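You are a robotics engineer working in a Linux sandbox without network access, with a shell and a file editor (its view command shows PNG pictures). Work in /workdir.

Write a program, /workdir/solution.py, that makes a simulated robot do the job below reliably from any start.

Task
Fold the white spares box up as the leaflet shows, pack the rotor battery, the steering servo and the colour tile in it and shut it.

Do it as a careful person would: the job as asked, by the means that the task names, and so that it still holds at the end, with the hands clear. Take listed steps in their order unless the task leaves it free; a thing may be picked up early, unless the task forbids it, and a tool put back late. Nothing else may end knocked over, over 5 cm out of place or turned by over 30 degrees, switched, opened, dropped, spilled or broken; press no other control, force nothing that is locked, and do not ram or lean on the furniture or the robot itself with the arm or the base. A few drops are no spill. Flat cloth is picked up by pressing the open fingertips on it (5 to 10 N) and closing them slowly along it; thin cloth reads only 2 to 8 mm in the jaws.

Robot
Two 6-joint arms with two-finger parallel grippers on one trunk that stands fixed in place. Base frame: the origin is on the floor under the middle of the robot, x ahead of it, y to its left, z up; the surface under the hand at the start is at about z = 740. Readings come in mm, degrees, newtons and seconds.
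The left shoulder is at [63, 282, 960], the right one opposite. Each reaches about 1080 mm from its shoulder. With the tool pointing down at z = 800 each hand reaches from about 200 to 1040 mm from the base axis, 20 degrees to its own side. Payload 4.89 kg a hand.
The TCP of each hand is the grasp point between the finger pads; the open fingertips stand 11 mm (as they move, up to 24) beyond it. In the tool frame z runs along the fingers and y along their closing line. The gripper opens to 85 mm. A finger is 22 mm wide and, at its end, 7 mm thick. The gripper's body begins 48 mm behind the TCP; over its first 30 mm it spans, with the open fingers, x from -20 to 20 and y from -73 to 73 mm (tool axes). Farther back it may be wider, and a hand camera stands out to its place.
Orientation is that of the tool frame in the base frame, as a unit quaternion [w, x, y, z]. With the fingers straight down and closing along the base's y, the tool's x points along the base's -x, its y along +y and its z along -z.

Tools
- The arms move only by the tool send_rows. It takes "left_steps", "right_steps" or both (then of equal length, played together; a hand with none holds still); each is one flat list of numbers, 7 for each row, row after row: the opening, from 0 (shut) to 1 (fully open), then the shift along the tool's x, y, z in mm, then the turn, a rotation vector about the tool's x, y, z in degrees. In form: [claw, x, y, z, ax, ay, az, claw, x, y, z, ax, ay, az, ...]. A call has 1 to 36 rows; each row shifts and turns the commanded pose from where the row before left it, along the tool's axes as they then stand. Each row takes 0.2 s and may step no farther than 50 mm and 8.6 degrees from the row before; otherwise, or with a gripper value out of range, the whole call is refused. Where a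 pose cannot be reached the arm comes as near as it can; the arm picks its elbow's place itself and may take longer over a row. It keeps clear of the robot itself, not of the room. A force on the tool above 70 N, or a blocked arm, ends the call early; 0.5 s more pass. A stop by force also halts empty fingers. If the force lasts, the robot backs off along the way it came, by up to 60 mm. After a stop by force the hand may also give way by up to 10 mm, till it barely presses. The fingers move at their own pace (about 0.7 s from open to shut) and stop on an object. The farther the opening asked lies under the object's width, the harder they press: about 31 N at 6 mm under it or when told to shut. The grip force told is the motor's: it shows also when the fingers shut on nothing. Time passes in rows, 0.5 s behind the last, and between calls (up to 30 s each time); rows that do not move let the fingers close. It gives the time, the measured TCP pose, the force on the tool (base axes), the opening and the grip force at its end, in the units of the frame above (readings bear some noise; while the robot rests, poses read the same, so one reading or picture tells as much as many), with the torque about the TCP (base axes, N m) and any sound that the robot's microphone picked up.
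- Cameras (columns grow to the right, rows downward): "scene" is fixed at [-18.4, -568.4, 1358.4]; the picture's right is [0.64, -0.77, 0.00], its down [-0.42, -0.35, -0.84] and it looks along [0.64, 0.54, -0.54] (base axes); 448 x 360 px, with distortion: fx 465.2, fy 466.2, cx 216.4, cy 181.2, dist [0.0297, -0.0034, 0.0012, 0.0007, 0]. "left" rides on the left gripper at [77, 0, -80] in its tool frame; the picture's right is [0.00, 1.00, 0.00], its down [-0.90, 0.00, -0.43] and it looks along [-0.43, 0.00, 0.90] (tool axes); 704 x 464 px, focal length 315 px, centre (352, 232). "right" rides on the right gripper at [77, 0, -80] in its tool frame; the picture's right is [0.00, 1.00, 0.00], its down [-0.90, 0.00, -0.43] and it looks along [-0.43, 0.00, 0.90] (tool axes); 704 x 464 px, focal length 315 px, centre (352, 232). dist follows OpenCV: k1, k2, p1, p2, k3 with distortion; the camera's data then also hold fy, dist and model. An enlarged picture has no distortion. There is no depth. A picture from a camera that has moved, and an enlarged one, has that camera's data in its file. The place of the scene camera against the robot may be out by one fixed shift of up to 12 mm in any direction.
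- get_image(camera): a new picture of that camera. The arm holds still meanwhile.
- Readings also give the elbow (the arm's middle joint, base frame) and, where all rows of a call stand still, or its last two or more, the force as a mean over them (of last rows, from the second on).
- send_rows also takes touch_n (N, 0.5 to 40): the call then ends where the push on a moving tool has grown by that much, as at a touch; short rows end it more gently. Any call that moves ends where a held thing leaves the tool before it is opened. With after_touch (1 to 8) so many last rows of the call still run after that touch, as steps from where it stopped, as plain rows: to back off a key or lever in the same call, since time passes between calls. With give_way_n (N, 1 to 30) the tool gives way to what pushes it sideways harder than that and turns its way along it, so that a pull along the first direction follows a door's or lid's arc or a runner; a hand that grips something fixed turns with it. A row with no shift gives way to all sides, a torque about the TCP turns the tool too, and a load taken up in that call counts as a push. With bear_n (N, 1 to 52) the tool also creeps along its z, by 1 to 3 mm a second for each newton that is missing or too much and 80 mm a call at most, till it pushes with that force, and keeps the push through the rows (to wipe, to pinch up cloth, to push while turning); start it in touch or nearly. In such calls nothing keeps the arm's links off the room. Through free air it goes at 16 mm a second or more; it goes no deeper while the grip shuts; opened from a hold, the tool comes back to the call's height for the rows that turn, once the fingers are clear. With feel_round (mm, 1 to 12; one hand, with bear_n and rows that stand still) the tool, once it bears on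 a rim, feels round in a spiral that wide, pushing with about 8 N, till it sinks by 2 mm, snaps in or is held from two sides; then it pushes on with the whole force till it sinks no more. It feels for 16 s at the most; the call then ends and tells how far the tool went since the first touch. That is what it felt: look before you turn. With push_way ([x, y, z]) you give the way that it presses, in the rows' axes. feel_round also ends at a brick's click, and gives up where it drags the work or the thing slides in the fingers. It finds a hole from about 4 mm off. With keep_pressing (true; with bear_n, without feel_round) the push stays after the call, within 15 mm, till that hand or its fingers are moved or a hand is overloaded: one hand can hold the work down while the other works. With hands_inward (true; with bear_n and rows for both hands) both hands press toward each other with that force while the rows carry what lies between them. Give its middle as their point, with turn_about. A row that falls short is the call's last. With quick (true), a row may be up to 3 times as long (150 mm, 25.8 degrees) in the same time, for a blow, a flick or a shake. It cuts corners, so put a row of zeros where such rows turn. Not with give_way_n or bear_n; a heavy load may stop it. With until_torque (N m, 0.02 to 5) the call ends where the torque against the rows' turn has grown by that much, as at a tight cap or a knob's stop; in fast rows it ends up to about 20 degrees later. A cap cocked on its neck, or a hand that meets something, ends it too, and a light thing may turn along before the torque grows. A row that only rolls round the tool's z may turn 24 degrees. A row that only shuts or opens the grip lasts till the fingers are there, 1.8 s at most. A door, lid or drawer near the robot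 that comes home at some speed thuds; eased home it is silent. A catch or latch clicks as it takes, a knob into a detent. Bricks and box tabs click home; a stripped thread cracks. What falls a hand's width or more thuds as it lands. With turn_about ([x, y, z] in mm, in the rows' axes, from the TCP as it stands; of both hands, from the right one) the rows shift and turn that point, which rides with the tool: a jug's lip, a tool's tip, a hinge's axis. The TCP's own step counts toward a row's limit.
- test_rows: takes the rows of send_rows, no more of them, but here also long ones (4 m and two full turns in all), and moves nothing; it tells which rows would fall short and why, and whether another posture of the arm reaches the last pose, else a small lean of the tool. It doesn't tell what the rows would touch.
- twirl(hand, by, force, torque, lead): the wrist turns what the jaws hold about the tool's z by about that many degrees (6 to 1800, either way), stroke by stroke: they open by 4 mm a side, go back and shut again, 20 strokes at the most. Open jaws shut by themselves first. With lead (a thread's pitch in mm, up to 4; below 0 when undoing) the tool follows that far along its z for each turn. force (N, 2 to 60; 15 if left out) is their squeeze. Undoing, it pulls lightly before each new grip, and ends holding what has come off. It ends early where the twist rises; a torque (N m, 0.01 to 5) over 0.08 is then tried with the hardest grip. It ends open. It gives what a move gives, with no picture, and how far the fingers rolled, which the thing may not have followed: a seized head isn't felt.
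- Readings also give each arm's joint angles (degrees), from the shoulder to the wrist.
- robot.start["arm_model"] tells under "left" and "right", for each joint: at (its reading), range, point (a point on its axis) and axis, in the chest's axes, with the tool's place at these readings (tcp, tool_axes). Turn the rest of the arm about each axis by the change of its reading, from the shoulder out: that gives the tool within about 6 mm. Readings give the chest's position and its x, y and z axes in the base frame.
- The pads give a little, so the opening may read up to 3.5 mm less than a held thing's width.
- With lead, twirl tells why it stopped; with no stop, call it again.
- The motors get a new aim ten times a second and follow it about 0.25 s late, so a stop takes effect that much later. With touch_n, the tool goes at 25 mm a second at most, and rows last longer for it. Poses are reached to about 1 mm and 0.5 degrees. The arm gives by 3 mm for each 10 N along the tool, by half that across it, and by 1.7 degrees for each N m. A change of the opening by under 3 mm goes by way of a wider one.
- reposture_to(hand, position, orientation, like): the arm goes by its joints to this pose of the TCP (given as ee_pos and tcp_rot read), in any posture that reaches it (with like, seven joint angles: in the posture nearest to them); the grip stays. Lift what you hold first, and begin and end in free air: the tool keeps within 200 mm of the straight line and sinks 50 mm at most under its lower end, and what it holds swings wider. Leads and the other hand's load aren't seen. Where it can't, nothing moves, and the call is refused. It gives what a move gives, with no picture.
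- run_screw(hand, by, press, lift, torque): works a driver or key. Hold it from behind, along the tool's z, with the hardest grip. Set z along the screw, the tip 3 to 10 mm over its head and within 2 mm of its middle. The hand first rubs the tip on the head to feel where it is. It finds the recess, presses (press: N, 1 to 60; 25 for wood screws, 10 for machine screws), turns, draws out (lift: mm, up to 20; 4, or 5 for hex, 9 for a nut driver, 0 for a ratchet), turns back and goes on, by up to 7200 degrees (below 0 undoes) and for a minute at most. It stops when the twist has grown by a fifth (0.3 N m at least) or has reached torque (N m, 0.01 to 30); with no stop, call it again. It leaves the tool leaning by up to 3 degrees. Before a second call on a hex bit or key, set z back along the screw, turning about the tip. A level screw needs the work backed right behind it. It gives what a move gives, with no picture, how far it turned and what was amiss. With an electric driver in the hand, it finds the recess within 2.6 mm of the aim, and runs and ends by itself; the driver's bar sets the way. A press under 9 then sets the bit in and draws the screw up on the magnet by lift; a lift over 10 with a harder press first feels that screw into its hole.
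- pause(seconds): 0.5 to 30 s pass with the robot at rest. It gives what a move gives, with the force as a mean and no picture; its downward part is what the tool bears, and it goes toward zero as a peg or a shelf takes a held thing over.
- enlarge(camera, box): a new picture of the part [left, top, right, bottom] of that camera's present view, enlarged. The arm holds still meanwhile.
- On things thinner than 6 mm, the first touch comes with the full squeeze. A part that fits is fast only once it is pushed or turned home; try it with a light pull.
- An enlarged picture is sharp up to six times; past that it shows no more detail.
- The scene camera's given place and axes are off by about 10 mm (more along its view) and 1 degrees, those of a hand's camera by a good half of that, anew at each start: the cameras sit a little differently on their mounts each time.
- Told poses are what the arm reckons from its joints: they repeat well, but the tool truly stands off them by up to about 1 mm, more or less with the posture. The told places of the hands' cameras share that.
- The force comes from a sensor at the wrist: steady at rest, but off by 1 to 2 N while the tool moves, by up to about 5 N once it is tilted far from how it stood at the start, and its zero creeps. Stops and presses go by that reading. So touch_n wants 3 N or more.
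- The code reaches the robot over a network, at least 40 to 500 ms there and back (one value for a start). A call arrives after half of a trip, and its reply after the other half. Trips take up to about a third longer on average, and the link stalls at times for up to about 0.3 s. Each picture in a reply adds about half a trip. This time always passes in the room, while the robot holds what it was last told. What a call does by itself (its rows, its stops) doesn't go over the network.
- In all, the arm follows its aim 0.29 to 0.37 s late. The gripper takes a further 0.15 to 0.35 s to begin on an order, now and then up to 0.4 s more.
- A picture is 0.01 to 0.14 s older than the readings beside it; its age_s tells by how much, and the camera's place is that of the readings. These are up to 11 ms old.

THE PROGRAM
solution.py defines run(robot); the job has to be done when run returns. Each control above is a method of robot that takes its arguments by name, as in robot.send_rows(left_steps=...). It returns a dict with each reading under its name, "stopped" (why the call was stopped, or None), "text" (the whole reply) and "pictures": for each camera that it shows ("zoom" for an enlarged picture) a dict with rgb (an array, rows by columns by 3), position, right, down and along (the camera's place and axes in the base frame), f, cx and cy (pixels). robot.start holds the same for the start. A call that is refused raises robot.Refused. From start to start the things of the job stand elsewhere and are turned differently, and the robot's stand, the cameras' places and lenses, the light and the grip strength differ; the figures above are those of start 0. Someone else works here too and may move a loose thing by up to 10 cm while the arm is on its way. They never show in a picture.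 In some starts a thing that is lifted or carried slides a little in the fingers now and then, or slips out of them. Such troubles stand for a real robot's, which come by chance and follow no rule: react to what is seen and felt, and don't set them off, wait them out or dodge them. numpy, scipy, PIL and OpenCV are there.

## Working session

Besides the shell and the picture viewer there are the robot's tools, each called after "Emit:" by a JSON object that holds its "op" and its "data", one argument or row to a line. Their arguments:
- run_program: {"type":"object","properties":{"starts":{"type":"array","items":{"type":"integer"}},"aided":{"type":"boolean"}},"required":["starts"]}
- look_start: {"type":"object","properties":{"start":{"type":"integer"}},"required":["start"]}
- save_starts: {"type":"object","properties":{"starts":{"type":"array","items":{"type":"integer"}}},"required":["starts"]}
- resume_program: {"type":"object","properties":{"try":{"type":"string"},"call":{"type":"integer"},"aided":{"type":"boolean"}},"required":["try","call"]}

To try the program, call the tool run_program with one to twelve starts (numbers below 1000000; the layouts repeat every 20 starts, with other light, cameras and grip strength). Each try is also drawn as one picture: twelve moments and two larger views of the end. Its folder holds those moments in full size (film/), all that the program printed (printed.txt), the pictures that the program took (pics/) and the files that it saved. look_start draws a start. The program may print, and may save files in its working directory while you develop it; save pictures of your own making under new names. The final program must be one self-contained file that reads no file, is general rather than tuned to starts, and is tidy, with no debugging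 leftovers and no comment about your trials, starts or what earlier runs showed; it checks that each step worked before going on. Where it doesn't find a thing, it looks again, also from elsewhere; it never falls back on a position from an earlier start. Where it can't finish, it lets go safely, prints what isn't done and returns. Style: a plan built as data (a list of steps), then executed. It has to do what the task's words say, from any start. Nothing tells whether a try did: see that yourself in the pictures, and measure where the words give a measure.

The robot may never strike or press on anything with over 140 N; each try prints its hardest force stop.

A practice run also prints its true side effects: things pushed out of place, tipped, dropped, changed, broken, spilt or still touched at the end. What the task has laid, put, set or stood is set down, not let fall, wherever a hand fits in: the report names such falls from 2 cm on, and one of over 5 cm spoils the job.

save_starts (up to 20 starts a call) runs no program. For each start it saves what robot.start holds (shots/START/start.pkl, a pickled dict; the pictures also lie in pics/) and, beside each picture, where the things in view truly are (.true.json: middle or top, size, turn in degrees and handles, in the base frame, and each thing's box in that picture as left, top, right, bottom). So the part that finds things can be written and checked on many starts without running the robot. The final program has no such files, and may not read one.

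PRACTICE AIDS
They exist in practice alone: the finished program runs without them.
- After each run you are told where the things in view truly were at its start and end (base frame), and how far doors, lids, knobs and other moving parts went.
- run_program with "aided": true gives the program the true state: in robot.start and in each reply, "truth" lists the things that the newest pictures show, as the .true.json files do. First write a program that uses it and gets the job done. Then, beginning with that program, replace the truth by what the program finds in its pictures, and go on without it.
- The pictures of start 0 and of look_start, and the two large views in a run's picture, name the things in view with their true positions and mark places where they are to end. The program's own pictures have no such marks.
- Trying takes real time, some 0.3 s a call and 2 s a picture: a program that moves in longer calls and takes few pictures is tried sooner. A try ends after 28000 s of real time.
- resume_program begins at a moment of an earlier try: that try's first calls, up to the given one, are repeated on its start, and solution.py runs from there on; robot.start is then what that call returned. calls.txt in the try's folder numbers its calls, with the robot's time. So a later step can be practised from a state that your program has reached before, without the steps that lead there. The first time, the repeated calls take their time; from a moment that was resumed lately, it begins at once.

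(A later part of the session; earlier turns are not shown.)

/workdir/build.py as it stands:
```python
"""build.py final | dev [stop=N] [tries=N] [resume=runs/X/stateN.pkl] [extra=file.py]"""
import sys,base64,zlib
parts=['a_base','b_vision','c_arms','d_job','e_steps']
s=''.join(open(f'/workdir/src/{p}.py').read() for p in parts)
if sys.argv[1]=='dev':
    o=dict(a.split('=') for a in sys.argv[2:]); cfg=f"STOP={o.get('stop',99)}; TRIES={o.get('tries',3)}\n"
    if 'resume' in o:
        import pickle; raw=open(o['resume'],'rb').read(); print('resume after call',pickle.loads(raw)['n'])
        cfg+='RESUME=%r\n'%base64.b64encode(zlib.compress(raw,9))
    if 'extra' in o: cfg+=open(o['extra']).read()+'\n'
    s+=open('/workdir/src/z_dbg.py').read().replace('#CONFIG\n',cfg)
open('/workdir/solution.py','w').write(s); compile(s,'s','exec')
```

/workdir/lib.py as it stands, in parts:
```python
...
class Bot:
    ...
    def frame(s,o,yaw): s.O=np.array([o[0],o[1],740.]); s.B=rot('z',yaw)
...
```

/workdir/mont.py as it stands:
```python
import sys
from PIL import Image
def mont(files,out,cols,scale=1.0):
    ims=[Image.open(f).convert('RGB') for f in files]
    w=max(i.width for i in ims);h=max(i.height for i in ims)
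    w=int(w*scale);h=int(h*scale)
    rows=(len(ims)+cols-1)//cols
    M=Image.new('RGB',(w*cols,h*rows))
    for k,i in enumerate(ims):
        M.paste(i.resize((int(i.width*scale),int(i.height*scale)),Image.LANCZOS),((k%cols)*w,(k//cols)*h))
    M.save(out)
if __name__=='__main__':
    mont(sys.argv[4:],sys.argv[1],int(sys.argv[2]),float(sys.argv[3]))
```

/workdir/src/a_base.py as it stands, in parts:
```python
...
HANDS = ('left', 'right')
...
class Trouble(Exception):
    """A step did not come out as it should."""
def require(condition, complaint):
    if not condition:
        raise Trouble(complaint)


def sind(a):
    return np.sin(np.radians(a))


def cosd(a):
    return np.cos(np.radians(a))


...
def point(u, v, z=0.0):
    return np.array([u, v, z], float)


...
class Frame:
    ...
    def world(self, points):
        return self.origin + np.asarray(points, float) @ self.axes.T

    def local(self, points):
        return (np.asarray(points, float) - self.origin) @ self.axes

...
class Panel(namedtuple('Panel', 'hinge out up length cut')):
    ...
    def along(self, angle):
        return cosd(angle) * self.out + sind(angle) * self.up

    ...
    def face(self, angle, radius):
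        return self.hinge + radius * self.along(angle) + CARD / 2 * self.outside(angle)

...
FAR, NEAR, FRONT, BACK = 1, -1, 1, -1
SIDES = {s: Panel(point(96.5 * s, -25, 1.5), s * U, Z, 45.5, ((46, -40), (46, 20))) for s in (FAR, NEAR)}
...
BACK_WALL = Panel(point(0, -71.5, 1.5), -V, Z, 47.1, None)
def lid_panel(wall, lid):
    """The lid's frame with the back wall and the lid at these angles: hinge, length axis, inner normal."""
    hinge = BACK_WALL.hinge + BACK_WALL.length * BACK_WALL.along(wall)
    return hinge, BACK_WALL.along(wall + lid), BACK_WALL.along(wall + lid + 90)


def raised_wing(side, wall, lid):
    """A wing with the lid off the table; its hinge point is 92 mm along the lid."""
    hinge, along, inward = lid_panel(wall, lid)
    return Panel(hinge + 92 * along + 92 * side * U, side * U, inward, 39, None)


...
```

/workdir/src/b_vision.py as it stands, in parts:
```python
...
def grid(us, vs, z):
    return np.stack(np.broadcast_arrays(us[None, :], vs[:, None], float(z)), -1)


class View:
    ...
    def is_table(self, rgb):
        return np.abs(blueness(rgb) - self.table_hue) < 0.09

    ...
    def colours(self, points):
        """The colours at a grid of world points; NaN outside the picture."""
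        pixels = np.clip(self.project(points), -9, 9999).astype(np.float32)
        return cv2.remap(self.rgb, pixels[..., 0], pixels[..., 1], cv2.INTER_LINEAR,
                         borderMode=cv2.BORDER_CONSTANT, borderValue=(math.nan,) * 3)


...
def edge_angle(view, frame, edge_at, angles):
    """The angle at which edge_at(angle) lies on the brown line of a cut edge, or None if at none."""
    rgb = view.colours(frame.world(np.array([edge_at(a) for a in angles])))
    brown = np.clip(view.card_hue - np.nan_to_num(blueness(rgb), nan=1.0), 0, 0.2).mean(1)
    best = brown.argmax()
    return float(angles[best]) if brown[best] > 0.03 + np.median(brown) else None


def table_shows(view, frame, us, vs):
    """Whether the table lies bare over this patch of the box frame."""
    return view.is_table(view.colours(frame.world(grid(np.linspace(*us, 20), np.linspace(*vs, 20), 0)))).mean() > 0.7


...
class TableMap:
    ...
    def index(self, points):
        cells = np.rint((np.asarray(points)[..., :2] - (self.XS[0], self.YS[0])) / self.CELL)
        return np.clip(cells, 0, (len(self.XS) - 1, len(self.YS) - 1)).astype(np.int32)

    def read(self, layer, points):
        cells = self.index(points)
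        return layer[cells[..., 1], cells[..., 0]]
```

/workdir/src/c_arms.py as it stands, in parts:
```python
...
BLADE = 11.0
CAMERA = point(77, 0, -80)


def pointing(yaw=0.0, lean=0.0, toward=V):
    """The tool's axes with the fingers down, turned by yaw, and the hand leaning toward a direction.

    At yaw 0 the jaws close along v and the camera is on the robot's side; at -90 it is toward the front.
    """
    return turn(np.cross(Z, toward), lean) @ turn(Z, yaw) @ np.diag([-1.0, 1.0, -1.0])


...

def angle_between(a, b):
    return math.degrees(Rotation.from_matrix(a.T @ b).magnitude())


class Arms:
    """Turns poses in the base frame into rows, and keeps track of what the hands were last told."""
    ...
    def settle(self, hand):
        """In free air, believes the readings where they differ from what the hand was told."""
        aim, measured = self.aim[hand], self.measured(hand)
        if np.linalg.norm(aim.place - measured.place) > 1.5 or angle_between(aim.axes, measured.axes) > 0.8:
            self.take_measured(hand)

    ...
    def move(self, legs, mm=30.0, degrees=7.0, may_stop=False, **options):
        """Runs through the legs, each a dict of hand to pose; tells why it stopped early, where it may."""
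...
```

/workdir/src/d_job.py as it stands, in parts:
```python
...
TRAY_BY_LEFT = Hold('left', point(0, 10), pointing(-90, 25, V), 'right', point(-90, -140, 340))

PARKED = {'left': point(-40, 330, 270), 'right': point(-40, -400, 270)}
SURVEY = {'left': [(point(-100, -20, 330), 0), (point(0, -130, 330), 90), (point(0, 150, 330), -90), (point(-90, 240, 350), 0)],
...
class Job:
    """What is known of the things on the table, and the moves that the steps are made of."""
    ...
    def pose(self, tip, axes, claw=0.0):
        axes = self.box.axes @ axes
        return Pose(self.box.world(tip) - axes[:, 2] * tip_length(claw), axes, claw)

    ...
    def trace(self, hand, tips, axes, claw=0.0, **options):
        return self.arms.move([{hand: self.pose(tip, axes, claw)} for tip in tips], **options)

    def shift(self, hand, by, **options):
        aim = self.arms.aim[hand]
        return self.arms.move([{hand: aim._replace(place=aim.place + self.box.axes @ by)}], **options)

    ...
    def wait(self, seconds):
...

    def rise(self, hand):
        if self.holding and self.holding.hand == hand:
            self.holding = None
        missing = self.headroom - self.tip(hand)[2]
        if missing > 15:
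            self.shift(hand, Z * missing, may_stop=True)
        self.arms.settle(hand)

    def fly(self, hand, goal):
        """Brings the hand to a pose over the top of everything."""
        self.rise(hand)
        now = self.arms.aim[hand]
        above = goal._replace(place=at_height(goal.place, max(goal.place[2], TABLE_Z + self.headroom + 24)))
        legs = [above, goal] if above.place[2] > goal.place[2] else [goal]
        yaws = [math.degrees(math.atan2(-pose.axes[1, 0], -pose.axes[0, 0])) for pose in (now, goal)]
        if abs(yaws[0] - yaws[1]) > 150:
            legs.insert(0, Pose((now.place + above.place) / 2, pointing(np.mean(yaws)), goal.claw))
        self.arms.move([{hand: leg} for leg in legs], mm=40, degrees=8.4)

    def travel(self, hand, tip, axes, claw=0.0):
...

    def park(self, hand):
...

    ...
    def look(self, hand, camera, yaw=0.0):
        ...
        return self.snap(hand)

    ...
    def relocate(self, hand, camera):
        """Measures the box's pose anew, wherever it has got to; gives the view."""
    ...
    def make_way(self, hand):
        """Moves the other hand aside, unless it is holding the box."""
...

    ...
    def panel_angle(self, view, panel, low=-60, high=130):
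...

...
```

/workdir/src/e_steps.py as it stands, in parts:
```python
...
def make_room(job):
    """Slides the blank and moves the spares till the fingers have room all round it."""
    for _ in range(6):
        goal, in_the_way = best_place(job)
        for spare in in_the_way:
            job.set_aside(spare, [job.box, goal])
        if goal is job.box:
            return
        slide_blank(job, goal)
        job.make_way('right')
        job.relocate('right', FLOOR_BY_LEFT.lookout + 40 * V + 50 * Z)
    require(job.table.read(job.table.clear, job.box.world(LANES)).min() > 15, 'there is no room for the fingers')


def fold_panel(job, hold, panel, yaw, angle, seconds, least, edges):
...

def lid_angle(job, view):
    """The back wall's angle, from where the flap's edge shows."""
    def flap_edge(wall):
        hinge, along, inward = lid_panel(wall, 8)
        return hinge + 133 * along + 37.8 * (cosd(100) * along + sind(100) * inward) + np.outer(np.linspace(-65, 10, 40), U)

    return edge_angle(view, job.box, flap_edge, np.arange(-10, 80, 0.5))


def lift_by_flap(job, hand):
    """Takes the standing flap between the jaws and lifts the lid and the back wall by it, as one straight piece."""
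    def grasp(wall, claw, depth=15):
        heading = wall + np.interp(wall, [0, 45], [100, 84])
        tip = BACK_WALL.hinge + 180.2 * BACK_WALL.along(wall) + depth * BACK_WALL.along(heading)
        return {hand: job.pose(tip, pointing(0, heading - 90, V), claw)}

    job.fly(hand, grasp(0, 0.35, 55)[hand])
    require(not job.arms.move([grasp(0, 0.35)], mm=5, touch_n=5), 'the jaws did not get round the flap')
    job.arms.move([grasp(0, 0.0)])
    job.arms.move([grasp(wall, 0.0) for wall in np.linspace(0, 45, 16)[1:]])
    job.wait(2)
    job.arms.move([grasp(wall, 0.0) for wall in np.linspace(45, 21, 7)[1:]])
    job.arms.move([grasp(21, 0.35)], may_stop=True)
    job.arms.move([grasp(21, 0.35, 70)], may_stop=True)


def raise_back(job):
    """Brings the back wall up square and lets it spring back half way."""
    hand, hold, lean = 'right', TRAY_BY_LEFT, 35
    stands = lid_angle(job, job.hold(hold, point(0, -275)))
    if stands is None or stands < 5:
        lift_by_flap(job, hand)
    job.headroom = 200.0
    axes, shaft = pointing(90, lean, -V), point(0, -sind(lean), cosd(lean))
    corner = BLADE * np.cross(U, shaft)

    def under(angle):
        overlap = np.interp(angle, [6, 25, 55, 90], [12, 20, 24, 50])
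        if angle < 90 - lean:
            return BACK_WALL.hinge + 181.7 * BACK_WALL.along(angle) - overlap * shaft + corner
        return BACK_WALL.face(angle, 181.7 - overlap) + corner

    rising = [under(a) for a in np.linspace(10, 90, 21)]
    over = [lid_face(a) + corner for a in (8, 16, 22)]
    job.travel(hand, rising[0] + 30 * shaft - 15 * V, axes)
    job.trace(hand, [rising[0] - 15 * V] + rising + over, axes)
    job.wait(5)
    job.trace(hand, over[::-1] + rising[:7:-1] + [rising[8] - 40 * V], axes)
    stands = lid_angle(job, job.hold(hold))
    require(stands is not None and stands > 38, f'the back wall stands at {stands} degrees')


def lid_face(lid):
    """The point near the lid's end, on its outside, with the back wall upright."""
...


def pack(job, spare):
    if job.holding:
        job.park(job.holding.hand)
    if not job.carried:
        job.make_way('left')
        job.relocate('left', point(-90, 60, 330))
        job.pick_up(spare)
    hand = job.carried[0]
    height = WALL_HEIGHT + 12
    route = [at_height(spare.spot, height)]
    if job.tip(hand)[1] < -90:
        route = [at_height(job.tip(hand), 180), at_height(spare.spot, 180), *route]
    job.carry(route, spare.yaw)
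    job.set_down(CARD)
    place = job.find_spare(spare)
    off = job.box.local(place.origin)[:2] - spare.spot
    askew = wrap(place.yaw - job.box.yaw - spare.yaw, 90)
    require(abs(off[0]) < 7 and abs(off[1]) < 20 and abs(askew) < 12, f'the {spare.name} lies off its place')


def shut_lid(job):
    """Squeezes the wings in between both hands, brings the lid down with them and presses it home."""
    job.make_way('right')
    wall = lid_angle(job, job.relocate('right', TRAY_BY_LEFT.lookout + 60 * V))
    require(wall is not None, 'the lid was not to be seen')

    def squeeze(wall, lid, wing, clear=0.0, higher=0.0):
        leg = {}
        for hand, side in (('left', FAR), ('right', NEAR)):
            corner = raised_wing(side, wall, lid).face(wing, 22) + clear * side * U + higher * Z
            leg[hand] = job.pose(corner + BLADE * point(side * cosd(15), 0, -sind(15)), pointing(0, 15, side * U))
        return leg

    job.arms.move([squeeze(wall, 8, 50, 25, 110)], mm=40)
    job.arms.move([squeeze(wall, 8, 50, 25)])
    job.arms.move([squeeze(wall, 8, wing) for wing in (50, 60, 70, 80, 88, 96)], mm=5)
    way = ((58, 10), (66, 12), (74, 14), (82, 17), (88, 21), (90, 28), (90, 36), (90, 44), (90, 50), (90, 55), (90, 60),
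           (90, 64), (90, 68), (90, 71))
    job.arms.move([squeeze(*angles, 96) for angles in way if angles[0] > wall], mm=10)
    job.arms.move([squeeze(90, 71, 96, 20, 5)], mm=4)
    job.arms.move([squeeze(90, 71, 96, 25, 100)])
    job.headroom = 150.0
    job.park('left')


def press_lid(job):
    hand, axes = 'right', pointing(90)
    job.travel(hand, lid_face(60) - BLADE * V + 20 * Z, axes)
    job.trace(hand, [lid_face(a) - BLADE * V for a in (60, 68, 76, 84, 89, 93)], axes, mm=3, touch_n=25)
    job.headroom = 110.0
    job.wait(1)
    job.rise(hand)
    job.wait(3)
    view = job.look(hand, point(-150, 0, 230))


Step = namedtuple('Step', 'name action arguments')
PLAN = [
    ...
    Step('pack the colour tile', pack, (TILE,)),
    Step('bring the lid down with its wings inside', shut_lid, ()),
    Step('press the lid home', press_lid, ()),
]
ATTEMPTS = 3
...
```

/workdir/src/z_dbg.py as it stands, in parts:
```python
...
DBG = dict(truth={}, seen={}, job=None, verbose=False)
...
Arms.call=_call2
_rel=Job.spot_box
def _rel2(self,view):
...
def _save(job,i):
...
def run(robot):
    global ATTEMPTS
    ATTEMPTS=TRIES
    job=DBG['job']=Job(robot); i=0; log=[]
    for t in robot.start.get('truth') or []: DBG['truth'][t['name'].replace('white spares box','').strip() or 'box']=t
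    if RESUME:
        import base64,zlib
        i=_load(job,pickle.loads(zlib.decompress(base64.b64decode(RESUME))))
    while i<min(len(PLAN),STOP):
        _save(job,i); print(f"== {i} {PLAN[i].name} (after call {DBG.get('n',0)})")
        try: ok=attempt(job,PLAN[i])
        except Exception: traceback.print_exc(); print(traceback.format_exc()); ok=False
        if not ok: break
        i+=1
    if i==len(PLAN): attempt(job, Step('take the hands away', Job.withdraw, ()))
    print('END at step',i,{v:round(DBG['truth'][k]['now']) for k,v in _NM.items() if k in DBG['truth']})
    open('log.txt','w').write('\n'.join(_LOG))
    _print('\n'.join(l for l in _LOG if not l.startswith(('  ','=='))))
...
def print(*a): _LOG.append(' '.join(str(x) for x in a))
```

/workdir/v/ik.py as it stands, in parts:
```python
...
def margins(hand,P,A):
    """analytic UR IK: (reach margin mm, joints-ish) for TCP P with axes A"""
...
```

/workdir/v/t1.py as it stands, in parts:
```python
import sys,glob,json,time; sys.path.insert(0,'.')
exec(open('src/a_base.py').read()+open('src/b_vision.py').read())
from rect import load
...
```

```bash
cd /workdir
python3 - <<'EOF'
p='src/d_job.py'; s=open(p).read()
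old=s[s.index("        missing = self.headroom"):s.index("    def fly(")]
new='''        for _ in range(3):
            missing = self.headroom - self.tip(hand)[2]
            if missing < 15 or not self.shift(hand, Z * missing, may_stop=True):
                return self.arms.settle(hand)
        raise Trouble('the hand is caught')

'''
s=s.replace(old,new)
open(p,'w').write(s)
p='src/e_steps.py'; s=open(p).read()
old=s[s.index("    def grasp(wall, claw, depth=15):"):s.index("def raise_back")]
new='''    def grasp(wall, flap, claw, depth=15):
        tip = BACK_WALL.hinge + 180.2 * BACK_WALL.along(wall) + depth * BACK_WALL.along(wall + flap)
        return {hand: job.pose(tip, pointing(0, wall + flap - 90, V), claw)}

    job.fly(hand, grasp(0, 100, 0.35, 55)[hand])
    require(not job.arms.move([grasp(0, 100, 0.35)], mm=5, touch_n=5), 'the jaws did not get round the flap')
    job.arms.move([grasp(0, 100, 0.0)])
    job.arms.move([grasp(wall, 100 - wall / 8, 0.0) for wall in np.linspace(0, 45, 16)[1:]])
    job.wait(2)
    job.arms.move([grasp(wall, 139 - wall, 0.0) for wall in np.linspace(45, 15, 9)[1:]])
    job.arms.move([grasp(15, 124, 0.5)], may_stop=True)
    job.arms.move([grasp(15, 110, 0.5, 70)], may_stop=True)


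'''
s=s.replace(old,new)
old=s[s.index("    def squeeze(wall, lid, wing"):s.index("def press_lid")]
new='''    sides = dict(zip(HANDS, (FAR, NEAR) if within_reach('left', job.box.world((150, -150, 0))) else (NEAR, FAR)))

    def squeeze(wall, lid, wing, clear=0.0, higher=0.0):
        leg = {}
        for hand, side in sides.items():
            corner = raised_wing(side, wall, lid).face(wing, 22) + clear * side * U + higher * Z
            leg[hand] = job.pose(corner + BLADE * point(side * cosd(9), 0, -sind(9)), pointing(0, 9, side * U))
        return leg

    for hand in sorted(HANDS, key=sides.get, reverse=True):
        job.fly(hand, squeeze(wall, 8, 50, 25, 90)[hand])
    job.arms.move([squeeze(wall, 8, 50, 25)])
    job.arms.move([squeeze(wall, 8, wing) for wing in (50, 60, 70, 80, 88, 96)], mm=5)
    way = ((58, 10), (66, 12), (74, 14), (82, 17), (88, 21), (90, 28), (90, 36), (90, 44), (90, 50), (90, 55), (90, 60),
           (90, 64), (90, 68), (90, 71))
    job.arms.move([squeeze(*angles, 96) for angles in way if angles[0] > wall], mm=10)
    job.arms.move([squeeze(90, 71, 96, 20, 5)], mm=4)
    job.arms.move([squeeze(90, 71, 96, 25, 70)])
    job.headroom = 150.0
    job.park('left')


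'''
s=s.replace(old,new)
s=s.replace('''    job.make_way('right')
    wall = lid_angle(job, job.relocate('right', TRAY_BY_LEFT.lookout + 60 * V))
    require(wall is not None, 'the lid was not to be seen')
''','''    job.make_way('right')
    wall = lid_angle(job, job.relocate('right', TRAY_BY_LEFT.lookout + 60 * V))
    require(wall is not None, 'the lid was not to be seen')
    job.park('right')
''')
s=s.replace('''    view = job.look(hand, point(-150, 0, 230))
''','''    view = job.look(hand, point(-150, 0, 230))
    view = job.look(hand, point(-90, 0, 260))
    view = job.look(hand, point(0, 170, 200), -90)
''')
open(p,'w').write(s)
p='src/c_arms.py'; s=open(p).read()
s=s.replace('''def angle_between(''','''def within_reach(hand, place):
    """Whether the hand can work over this place on the table without stretching the arm out."""
    return math.dist(SHOULDERS[hand], place[:2]) < 740


def angle_between(''')
s=s.replace("CAMERA = point(77, 0, -80)\n","CAMERA = point(77, 0, -80)\nSHOULDERS = {'left': (63, 282), 'right': (63, -282)}\n")
open(p,'w').write(s)
p='src/z_dbg.py'; s=open(p).read()
s=s.replace("_rel=Job.spot_box",'''_div=Arms.divide
def _div2(self,*a):
    poses=_div(self,*a); job=DBG['job']
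    if job: DBG.setdefault('poses',[]).extend((DBG.get('i'),h,job.box.local(p.place),job.box.axes.T@p.axes) for row in poses for h,p in row.items())
    return poses
Arms.divide=_div2
_rel=Job.spot_box''')
s=s.replace("_save(job,i); print(","_save(job,i); DBG['i']=i; print(")
s=s.replace("    open('log.txt','w')","    pickle.dump(DBG.get('poses'),open('poses.pkl','wb'))\n    open('log.txt','w')")
open(p,'w').write(s)
EOF
python3 build.py dev tries=1 resume=runs/032_start3/state13.pkl
```

```text
resume after call 192
```

Emit:
{"op": "resume_program", "data": {
  "try": "032_start3",
  "call": 192,
  "aided": true
}}

```text
start 3: the program ran to its end; ended at 597 s after 105 calls; force stops 0; side effects: none; picture: runs/035_start3/film.png
truly, at the start (base frame, mm): white spares box middle [553.0, 44.0, 741.0], turned -179.0 degrees; rotor battery middle [646.0, 292.0, 750.0], turned 35.0 degrees; white spares box inside top [553.0, 42.0, 743.0], turned -179.0 degrees; steering servo middle [459.0, 267.0, 750.0], turned 69.0 degrees; colour tile middle [447.0, -289.0, 749.0], turned 167.0 degrees; white spares box left lid wing middle [665.0, -143.0, 741.0], turned to 0.0 degrees (shut 90.0, open 0.0); white spares box lid flap middle [556.0, -227.0, 741.0], turned to 0.0 degrees (shut 90.0, open 0.0); white spares box lid middle [555.0, -142.0, 741.0], turned to -0.0 degrees (shut 90.0, open 0.0); white spares box left back ear middle [674.0, -50.0, 741.0], turned to 0.0 degrees (shut 90.0, open 0.0); white spares box inner wall middle [551.0, 192.0, 741.0], turned to 0.0 degrees (shut 90.0, open 0.0); white spares box wall top middle [551.0, 166.0, 741.0], turned to -0.0 degrees (shut 90.0, open 0.0); white spares box back wall middle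 [554.0, -52.0, 741.0], turned to -0.0 degrees (shut 90.0, open 0.0); white spares box front wall middle [552.0, 139.0, 741.0], turned to -0.0 degrees (shut 90.0, open 0.0); white spares box right lid wing middle [445.0, -146.0, 741.0], turned to 0.0 degrees (shut 90.0, open 0.0); white spares box right front ear middle [432.0, 140.0, 741.0], turned to -0.0 degrees (shut 90.0, open 0.0); white spares box left front ear middle [672.0, 142.0, 741.0], turned to -0.0 degrees (shut 90.0, open 0.0)
truly, at the end (base frame, mm): white spares box middle [560.0, 44.0, 741.0], turned -179.0 degrees; rotor battery middle [560.0, 41.0, 753.0], turned -89.0 degrees; white spares box inside top [560.0, 42.0, 743.0], turned -179.0 degrees; colour tile middle [611.0, 39.0, 752.0], turned -178.0 degrees; white spares box wall top middle [559.0, 113.0, 789.0], turned to 79.7 degrees (shut 90.0, open 0.0); white spares box front wall middle [558.0, 116.0, 765.0], turned to 89.5 degrees (shut 90.0, open 0.0); white spares box inner wall middle [559.0, 109.0, 767.0], turned to 99.3 degrees (shut 90.0, open 0.0); white spares box lid flap middle [559.0, 102.0, 765.0], turned to 100.0 degrees (shut 90.0, open 0.0); white spares box lid middle [560.0, 39.0, 786.0], turned to 91.6 degrees (shut 90.0, open 0.0); white spares box right lid wing middle [467.0, 40.0, 768.0], turned to 87.7 degrees (shut 90.0, open 0.0); white spares box back wall middle [562.0, -27.0, 765.0], turned to 90.5 degrees (shut 90.0, open 0.0); white spares box right side middle [463.0, 42.0, 765.0], turned to 89.4 degrees (shut 90.0, open 0.0); white spares box left back ear middle [632.0, -23.0, 765.0], turned to 90.0 degrees (shut 90.0, open 0.0); white spares box left lid wing middle [653.0, 44.0, 768.0], turned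 to 87.7 degrees (shut 90.0, open 0.0); white spares box left side middle [657.0, 46.0, 765.0], turned to 89.4 degrees (shut 90.0, open 0.0)
truly, parts that move: white spares box left lid wing turns from 90 (shut) to 0 (open) degrees: 0 at the start, 0 to 92.3 on the way, 87.7 at the end; white spares box lid flap turns from 90 (shut) to 0 (open) degrees: 0 at the start, 0 to 122.7 on the way, 100 at the end; white spares box lid turns from 90 (shut) to 0 (open) degrees: -0 at the start, -0.1 to 91.6 on the way, 91.6 at the end; white spares box left back ear turns from 90 (shut) to 0 (open) degrees: 0 at the start, 0 to 90.1 on the way, 90 at the end; white spares box inner wall turns from 90 (shut) to 0 (open) degrees: 0 at the start, 0 to 99.3 on the way, 99.3 at the end; white spares box wall top turns from 90 (shut) to 0 (open) degrees: -0 at the start, -0 to 79.7 on the way, 79.7 at the end; white spares box back wall turns from 90 (shut) to 0 (open) degrees: -0 at the start, -0.2 to 90.5 on the way, 90.5 at the end; white spares box front wall turns from 90 (shut) to 0 (open) degrees: -0 at the start, -0 to 89.5 on the way, 89.5 at the end
END at step 19 {'RS': 89, 'LS': 89, 'RF': 90, 'LF': 90, 'RB': 90, 'LB': 90, 'FW': 90, 'WT': 80, 'IW': 99, 'BW': 90, 'LID': 92, 'FL': 100, 'RW': 88, 'LW': 88}
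```

```bash
cd /workdir && cat runs/035_start3/log.txt | cut -c1-170 | sed -n '/#206/,/#212/p;/== 17/,$p'; python3 mont.py /tmp/m.png 2 1 $(ls runs/035_start3/pics/*.png | tail -5 | grep -v scene) 
```

```text
  #206 t=401  |r [  -0.5 -248.2   16.7] F[0.1 2.3 0. ] o3 
  #207 t=404 LS=89 RB=84 LB=84 BW=38 LID=10 FL=91 |r [  -0.8 -186.8  138.2] F[-0.3  2.3 -3.3] o3 
  #208 t=407  |l [ 1.7 10.2  6.9] F[-6.  -0.9 35.5] o54 |r [  -0.5 -186.7  138.4] F[ 0.3  2.2 -3.7] o3 
  #209 t=409 LB=81 BW=15 LID=1 FL=123 |r [  -0.4 -233.1   59.4] F[0.2 2.2 0.8] o3 
  #210 t=411 FL=100 |r [  -0.2 -233.7   58.2] F[-1.4 -0.7  1.3] o43 
  #211 t=412 RB=82 |r [  -0.6 -205.4  105.8] F[-1.1 -0.9  0.6] o43 
  #212 t=414  |r [  -0.7 -205.   200.1] F[-0.9 -0.4  0.3] o43 
== 17 bring the lid down with its wings inside (after call 270)
  #271 t=539  |l [-41.1 329.4 269.9] F[-0.2 -0.2 -0.1] o85 
  #272 t=542  |r [-13.6 -80.8 249.2] F[-0.2 -0.7 -0.4] o85 
  look 2.3 box559.4,42.6,1.1 err[-0.4  0.4 -0.1] 
  angle 46.0
  #274 t=544  |r [ -40.5 -400.9  269.8] F[-0.1 -0.2 -0.6] o85 
  #275 t=547  |r [ 142.9 -145.8  207.5] F[-0.4 -0.5 -0.8] o0 
  #276 t=550  |l [-143.4 -145.6  207.8] F[ 0.4 -0.  -0.5] o0 
  #277 t=551  |l [-143.4 -145.9  118.4] F[ 0.4 -0.4  0.3] o0 |r [ 143.7 -145.9  117.9] F[-0.4 -0.3 -0.3] o0 
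  #278 t=554 RW=91 LW=92 |l [-103.6 -140.2  121.8] F[-4.1  0.1  0.2] o0 |r [ 103.9 -140.7  121.6] F[ 3.8 -1.4 -0.7] o0 
  #279 t=561 RB=90 LB=90 LID=64 |l [-103.5   22.4   56.7] F[-2.2 -1.2  1.2] o0 |r [103.2  22.   57.5] F[ 2.5 -0.5  0.4] o0 
  #280 t=562 RW=87 LW=87 |l [-123.    22.4   61.1] F[ 0.5 -0.3 -0.5] o0 |r [122.9  21.7  60.4] F[-0.6 -0.5 -0.9] o0 
  #281 t=564  |l [-128.4   22.7  125.9] F[ 0.2 -0.8 -0.2] o0 |r [128.4  21.6 126.1] F[-0.6 -0.7 -0.7] o0 
  #282 t=565  |l [-128.2   22.5  150.3] F[ 0.3 -0.5 -0.3] o0 
  #283 t=567 BW=90 |l [-41.3 329.6 269.9] F[ 0.4 -0.9  0.1] o85 
== 18 press the lid home (after call 283)
  #284 t=568  |r [128.3  21.6 150. ] F[-0.1 -0.6 -1. ] o0 
  #285 t=571  |r [  0.2  15.  126.6] F[ 0.2 -0.2 -0.5] o0 
  #286 t=579 LID=91 |r [-0.  30.3 46.6] F[-0.6 -1.3  5. ] o0 
  #287 t=580  |l [-41.3 329.4 270.1] F[ 0.2 -0.2 -0.1] o85 |r [-0.  30.3 46.1] F[-0.4 -0.9  4.1] o0 
  #288 t=582  |r [ -0.5  30.2 107.6] F[-0.3 -0.8 -1.1] o0 
  #289 t=585  |l [-41.2 329.4 270. ] F[ 0.3 -0.2  0.2] o85 |r [ -0.5  30.2 107.9] F[-0.4 -0.7 -0.8] o0 
  #290 t=588  |r [-73.    1.1 138.6] F[-0.1 -0.5 -0.6] o85 
  #292 t=589  |r [-13.4   1.2 168.6] F[-0.  -0.2 -0.7] o85 
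  #294 t=593  |r [  0.8  93.9 108.2] F[-0.4 -0.3  0. ] o85 
  #296 t=594  |l [-41.2 329.4 270. ] F[ 0.3 -0.2  0.4] o85 
  #297 t=597  |r [ -41.8 -399.3  270.2] F[-0.1 -0.6 -0.5] o85 
END at step 19 {'RS': 89, 'LS': 89, 'RF': 90, 'LF': 90, 'RB': 90, 'LB': 90, 'FW': 90, 'WT': 80, 'IW': 99, 'BW': 90, 'LID': 92, 'FL': 100, 'RW': 88, 'LW': 88}
```

View /tmp/m.png

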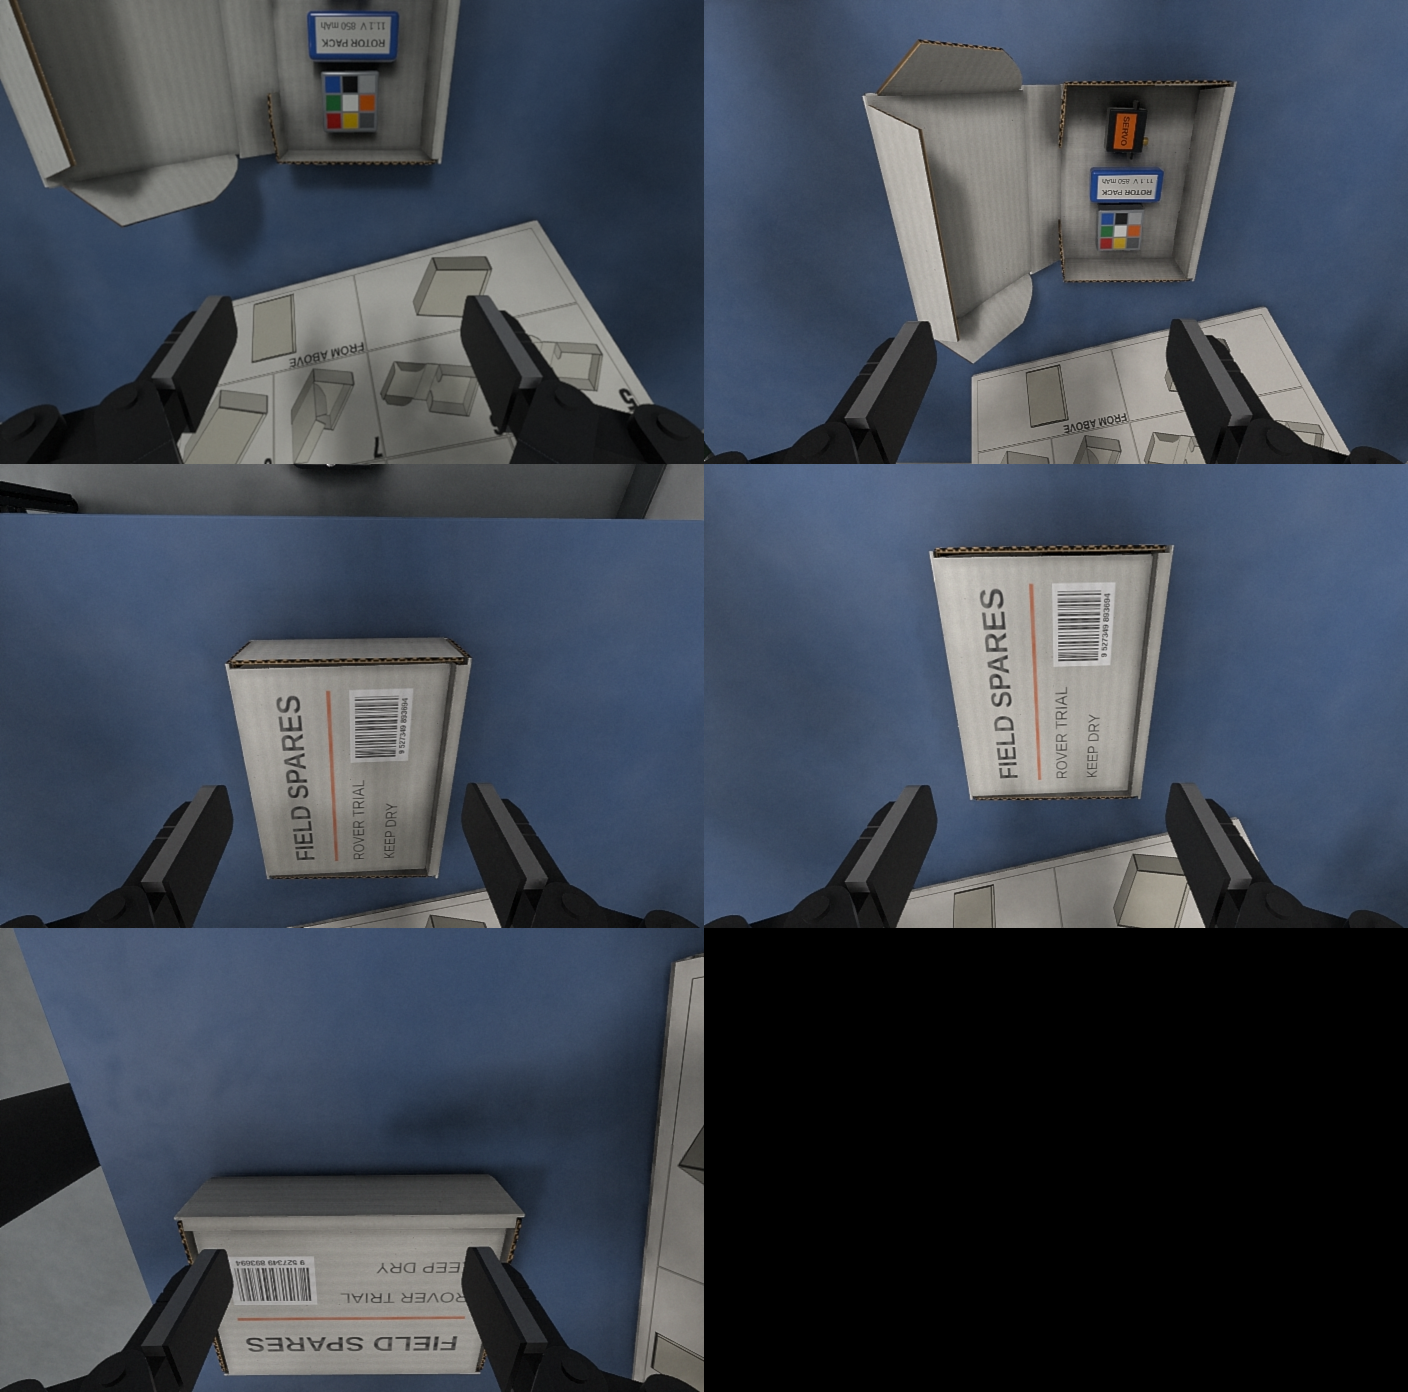

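```bash
cd /workdir
python3 - <<'EOF'
p='src/e_steps.py'; s=open(p).read()
old=s[s.index("def lid_angle(job, view)"):s.index("def lift_by_flap")]
new='''def flap_edge(wall, lid):
    """The folded flap's cut edge with the back wall and the lid at these angles."""
    hinge, along, inward = lid_panel(wall, lid)
    return hinge + 133 * along + 37.8 * (cosd(100) * along + sind(100) * inward) + np.outer(np.linspace(-65, 10, 40), U)


def back_wall_angle(job, view):
    return edge_angle(view, job.box, lambda wall: flap_edge(wall, 8), np.arange(-10, 80, 0.5))


def open_lid_angle(job):
    """The lid's angle to the sprung-back wall, or None if the lid does not stand open."""
    job.make_way('left')
    view = job.relocate('left', OVER_TRAY)
    return edge_angle(view, job.box, lambda lid: flap_edge(45, lid), np.arange(-15, 65, 0.5))


'''
s=s.replace(old,new)
s=s.replace("stands = lid_angle(job","stands = back_wall_angle(job")
s=s.replace("job.relocate('left', point(-90, 60, 330))","job.relocate('left', OVER_TRAY)")
old=s[s.index("def shut_lid(job)"):s.index("Step = namedtuple")]
new='''def tuck_wings(job, lid):
    """Squeezes the wings in between both hands and brings the lid down by them till they are inside the box."""
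    sides = dict(zip(HANDS, (FAR, NEAR) if within_reach('left', job.box.world((150, -150, 0))) else (NEAR, FAR)))

    def squeeze(wall, lid, wing, clear=0.0, higher=0.0):
        leg = {}
        for hand, side in sides.items():
            corner = raised_wing(side, wall, lid).face(wing, 22) + clear * side * U + higher * Z
            leg[hand] = job.pose(corner + BLADE * point(side * cosd(9), 0, -sind(9)), pointing(0, 9, side * U))
        return leg

    job.park('left')
    for hand in sorted(HANDS, key=sides.get, reverse=True):
        job.fly(hand, squeeze(45, lid, 50, 25, 90)[hand])
    job.arms.move([squeeze(45, lid, 50, 25)])
    job.arms.move([squeeze(45, lid, wing) for wing in (50, 60, 70, 80, 88, 96)], mm=5)
    way = ((52, 9), (58, 10), (66, 12), (74, 14), (82, 17), (88, 21), (90, 28), (90, 36), (90, 44), (90, 50), (90, 55),
           (90, 60), (90, 64), (90, 68), (90, 71))
    job.arms.move([squeeze(wall, max(lid, further), 96) for wall, further in way], mm=10)
    job.arms.move([squeeze(90, 71, 96, 20, 5)], mm=4)
    job.arms.move([squeeze(90, 71, 96, 25, 80)])
    for hand in sorted(HANDS, key=sides.get):
        job.park(hand)


def shut_lid(job):
    hand, axes = 'right', pointing(90)
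    lid = open_lid_angle(job)
    if lid is not None:
        tuck_wings(job, lid)
        require(open_lid_angle(job) is None, 'the lid has sprung open again')
    job.make_way(hand)
    job.travel(hand, lid_face(60) - BLADE * V + 20 * Z, axes)
    job.trace(hand, [lid_face(a) - BLADE * V for a in (60, 68, 76, 84, 89, 93)], axes, mm=3, touch_n=25)
    job.wait(1)
    job.rise(hand)
    job.wait(5)
    view = job.look(hand, point(-170, 0, 300))
    require(table_shows(view, job.box, (-60, 60), (-125, -100)), 'the back wall is not up')
    require(table_shows(view, job.box, (101, 104), (20, 55), 52), 'the lid or its far wing stands proud')
    require(job.panel_angle(view, SIDES[NEAR], 70, 110) is not None, 'the near wing is outside')


'''
s=s.replace(old,new)
s=s.replace('''    Step('bring the lid down with its wings inside', shut_lid, ()),
    Step('press the lid home', press_lid, ()),
''','''    Step('shut the lid with its wings and flap inside', shut_lid, ()),
''')
open(p,'w').write(s)
p='src/d_job.py'; s=open(p).read()
s=s.replace("PARKED = {","OVER_TRAY = point(-90, 60, 330)\nPARKED = {")
open(p,'w').write(s)
p='src/b_vision.py'; s=open(p).read()
s=s.replace('''def table_shows(view, frame, us, vs):
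    """Whether the table lies bare over this patch of the box frame."""
    return view.is_table(view.colours(frame.world(grid(np.linspace(*us, 20), np.linspace(*vs, 20), 0)))).mean() > 0.7''','''def table_shows(view, frame, us, vs, z=0.0):
    """Whether the bare table is seen through this patch of the box frame."""
    return view.is_table(view.colours(frame.world(grid(np.linspace(*us, 20), np.linspace(*vs, 20), z)))).mean() > 0.7''')
open(p,'w').write(s)
EOF
python3 build.py dev tries=2
```

```text
(no output)
```

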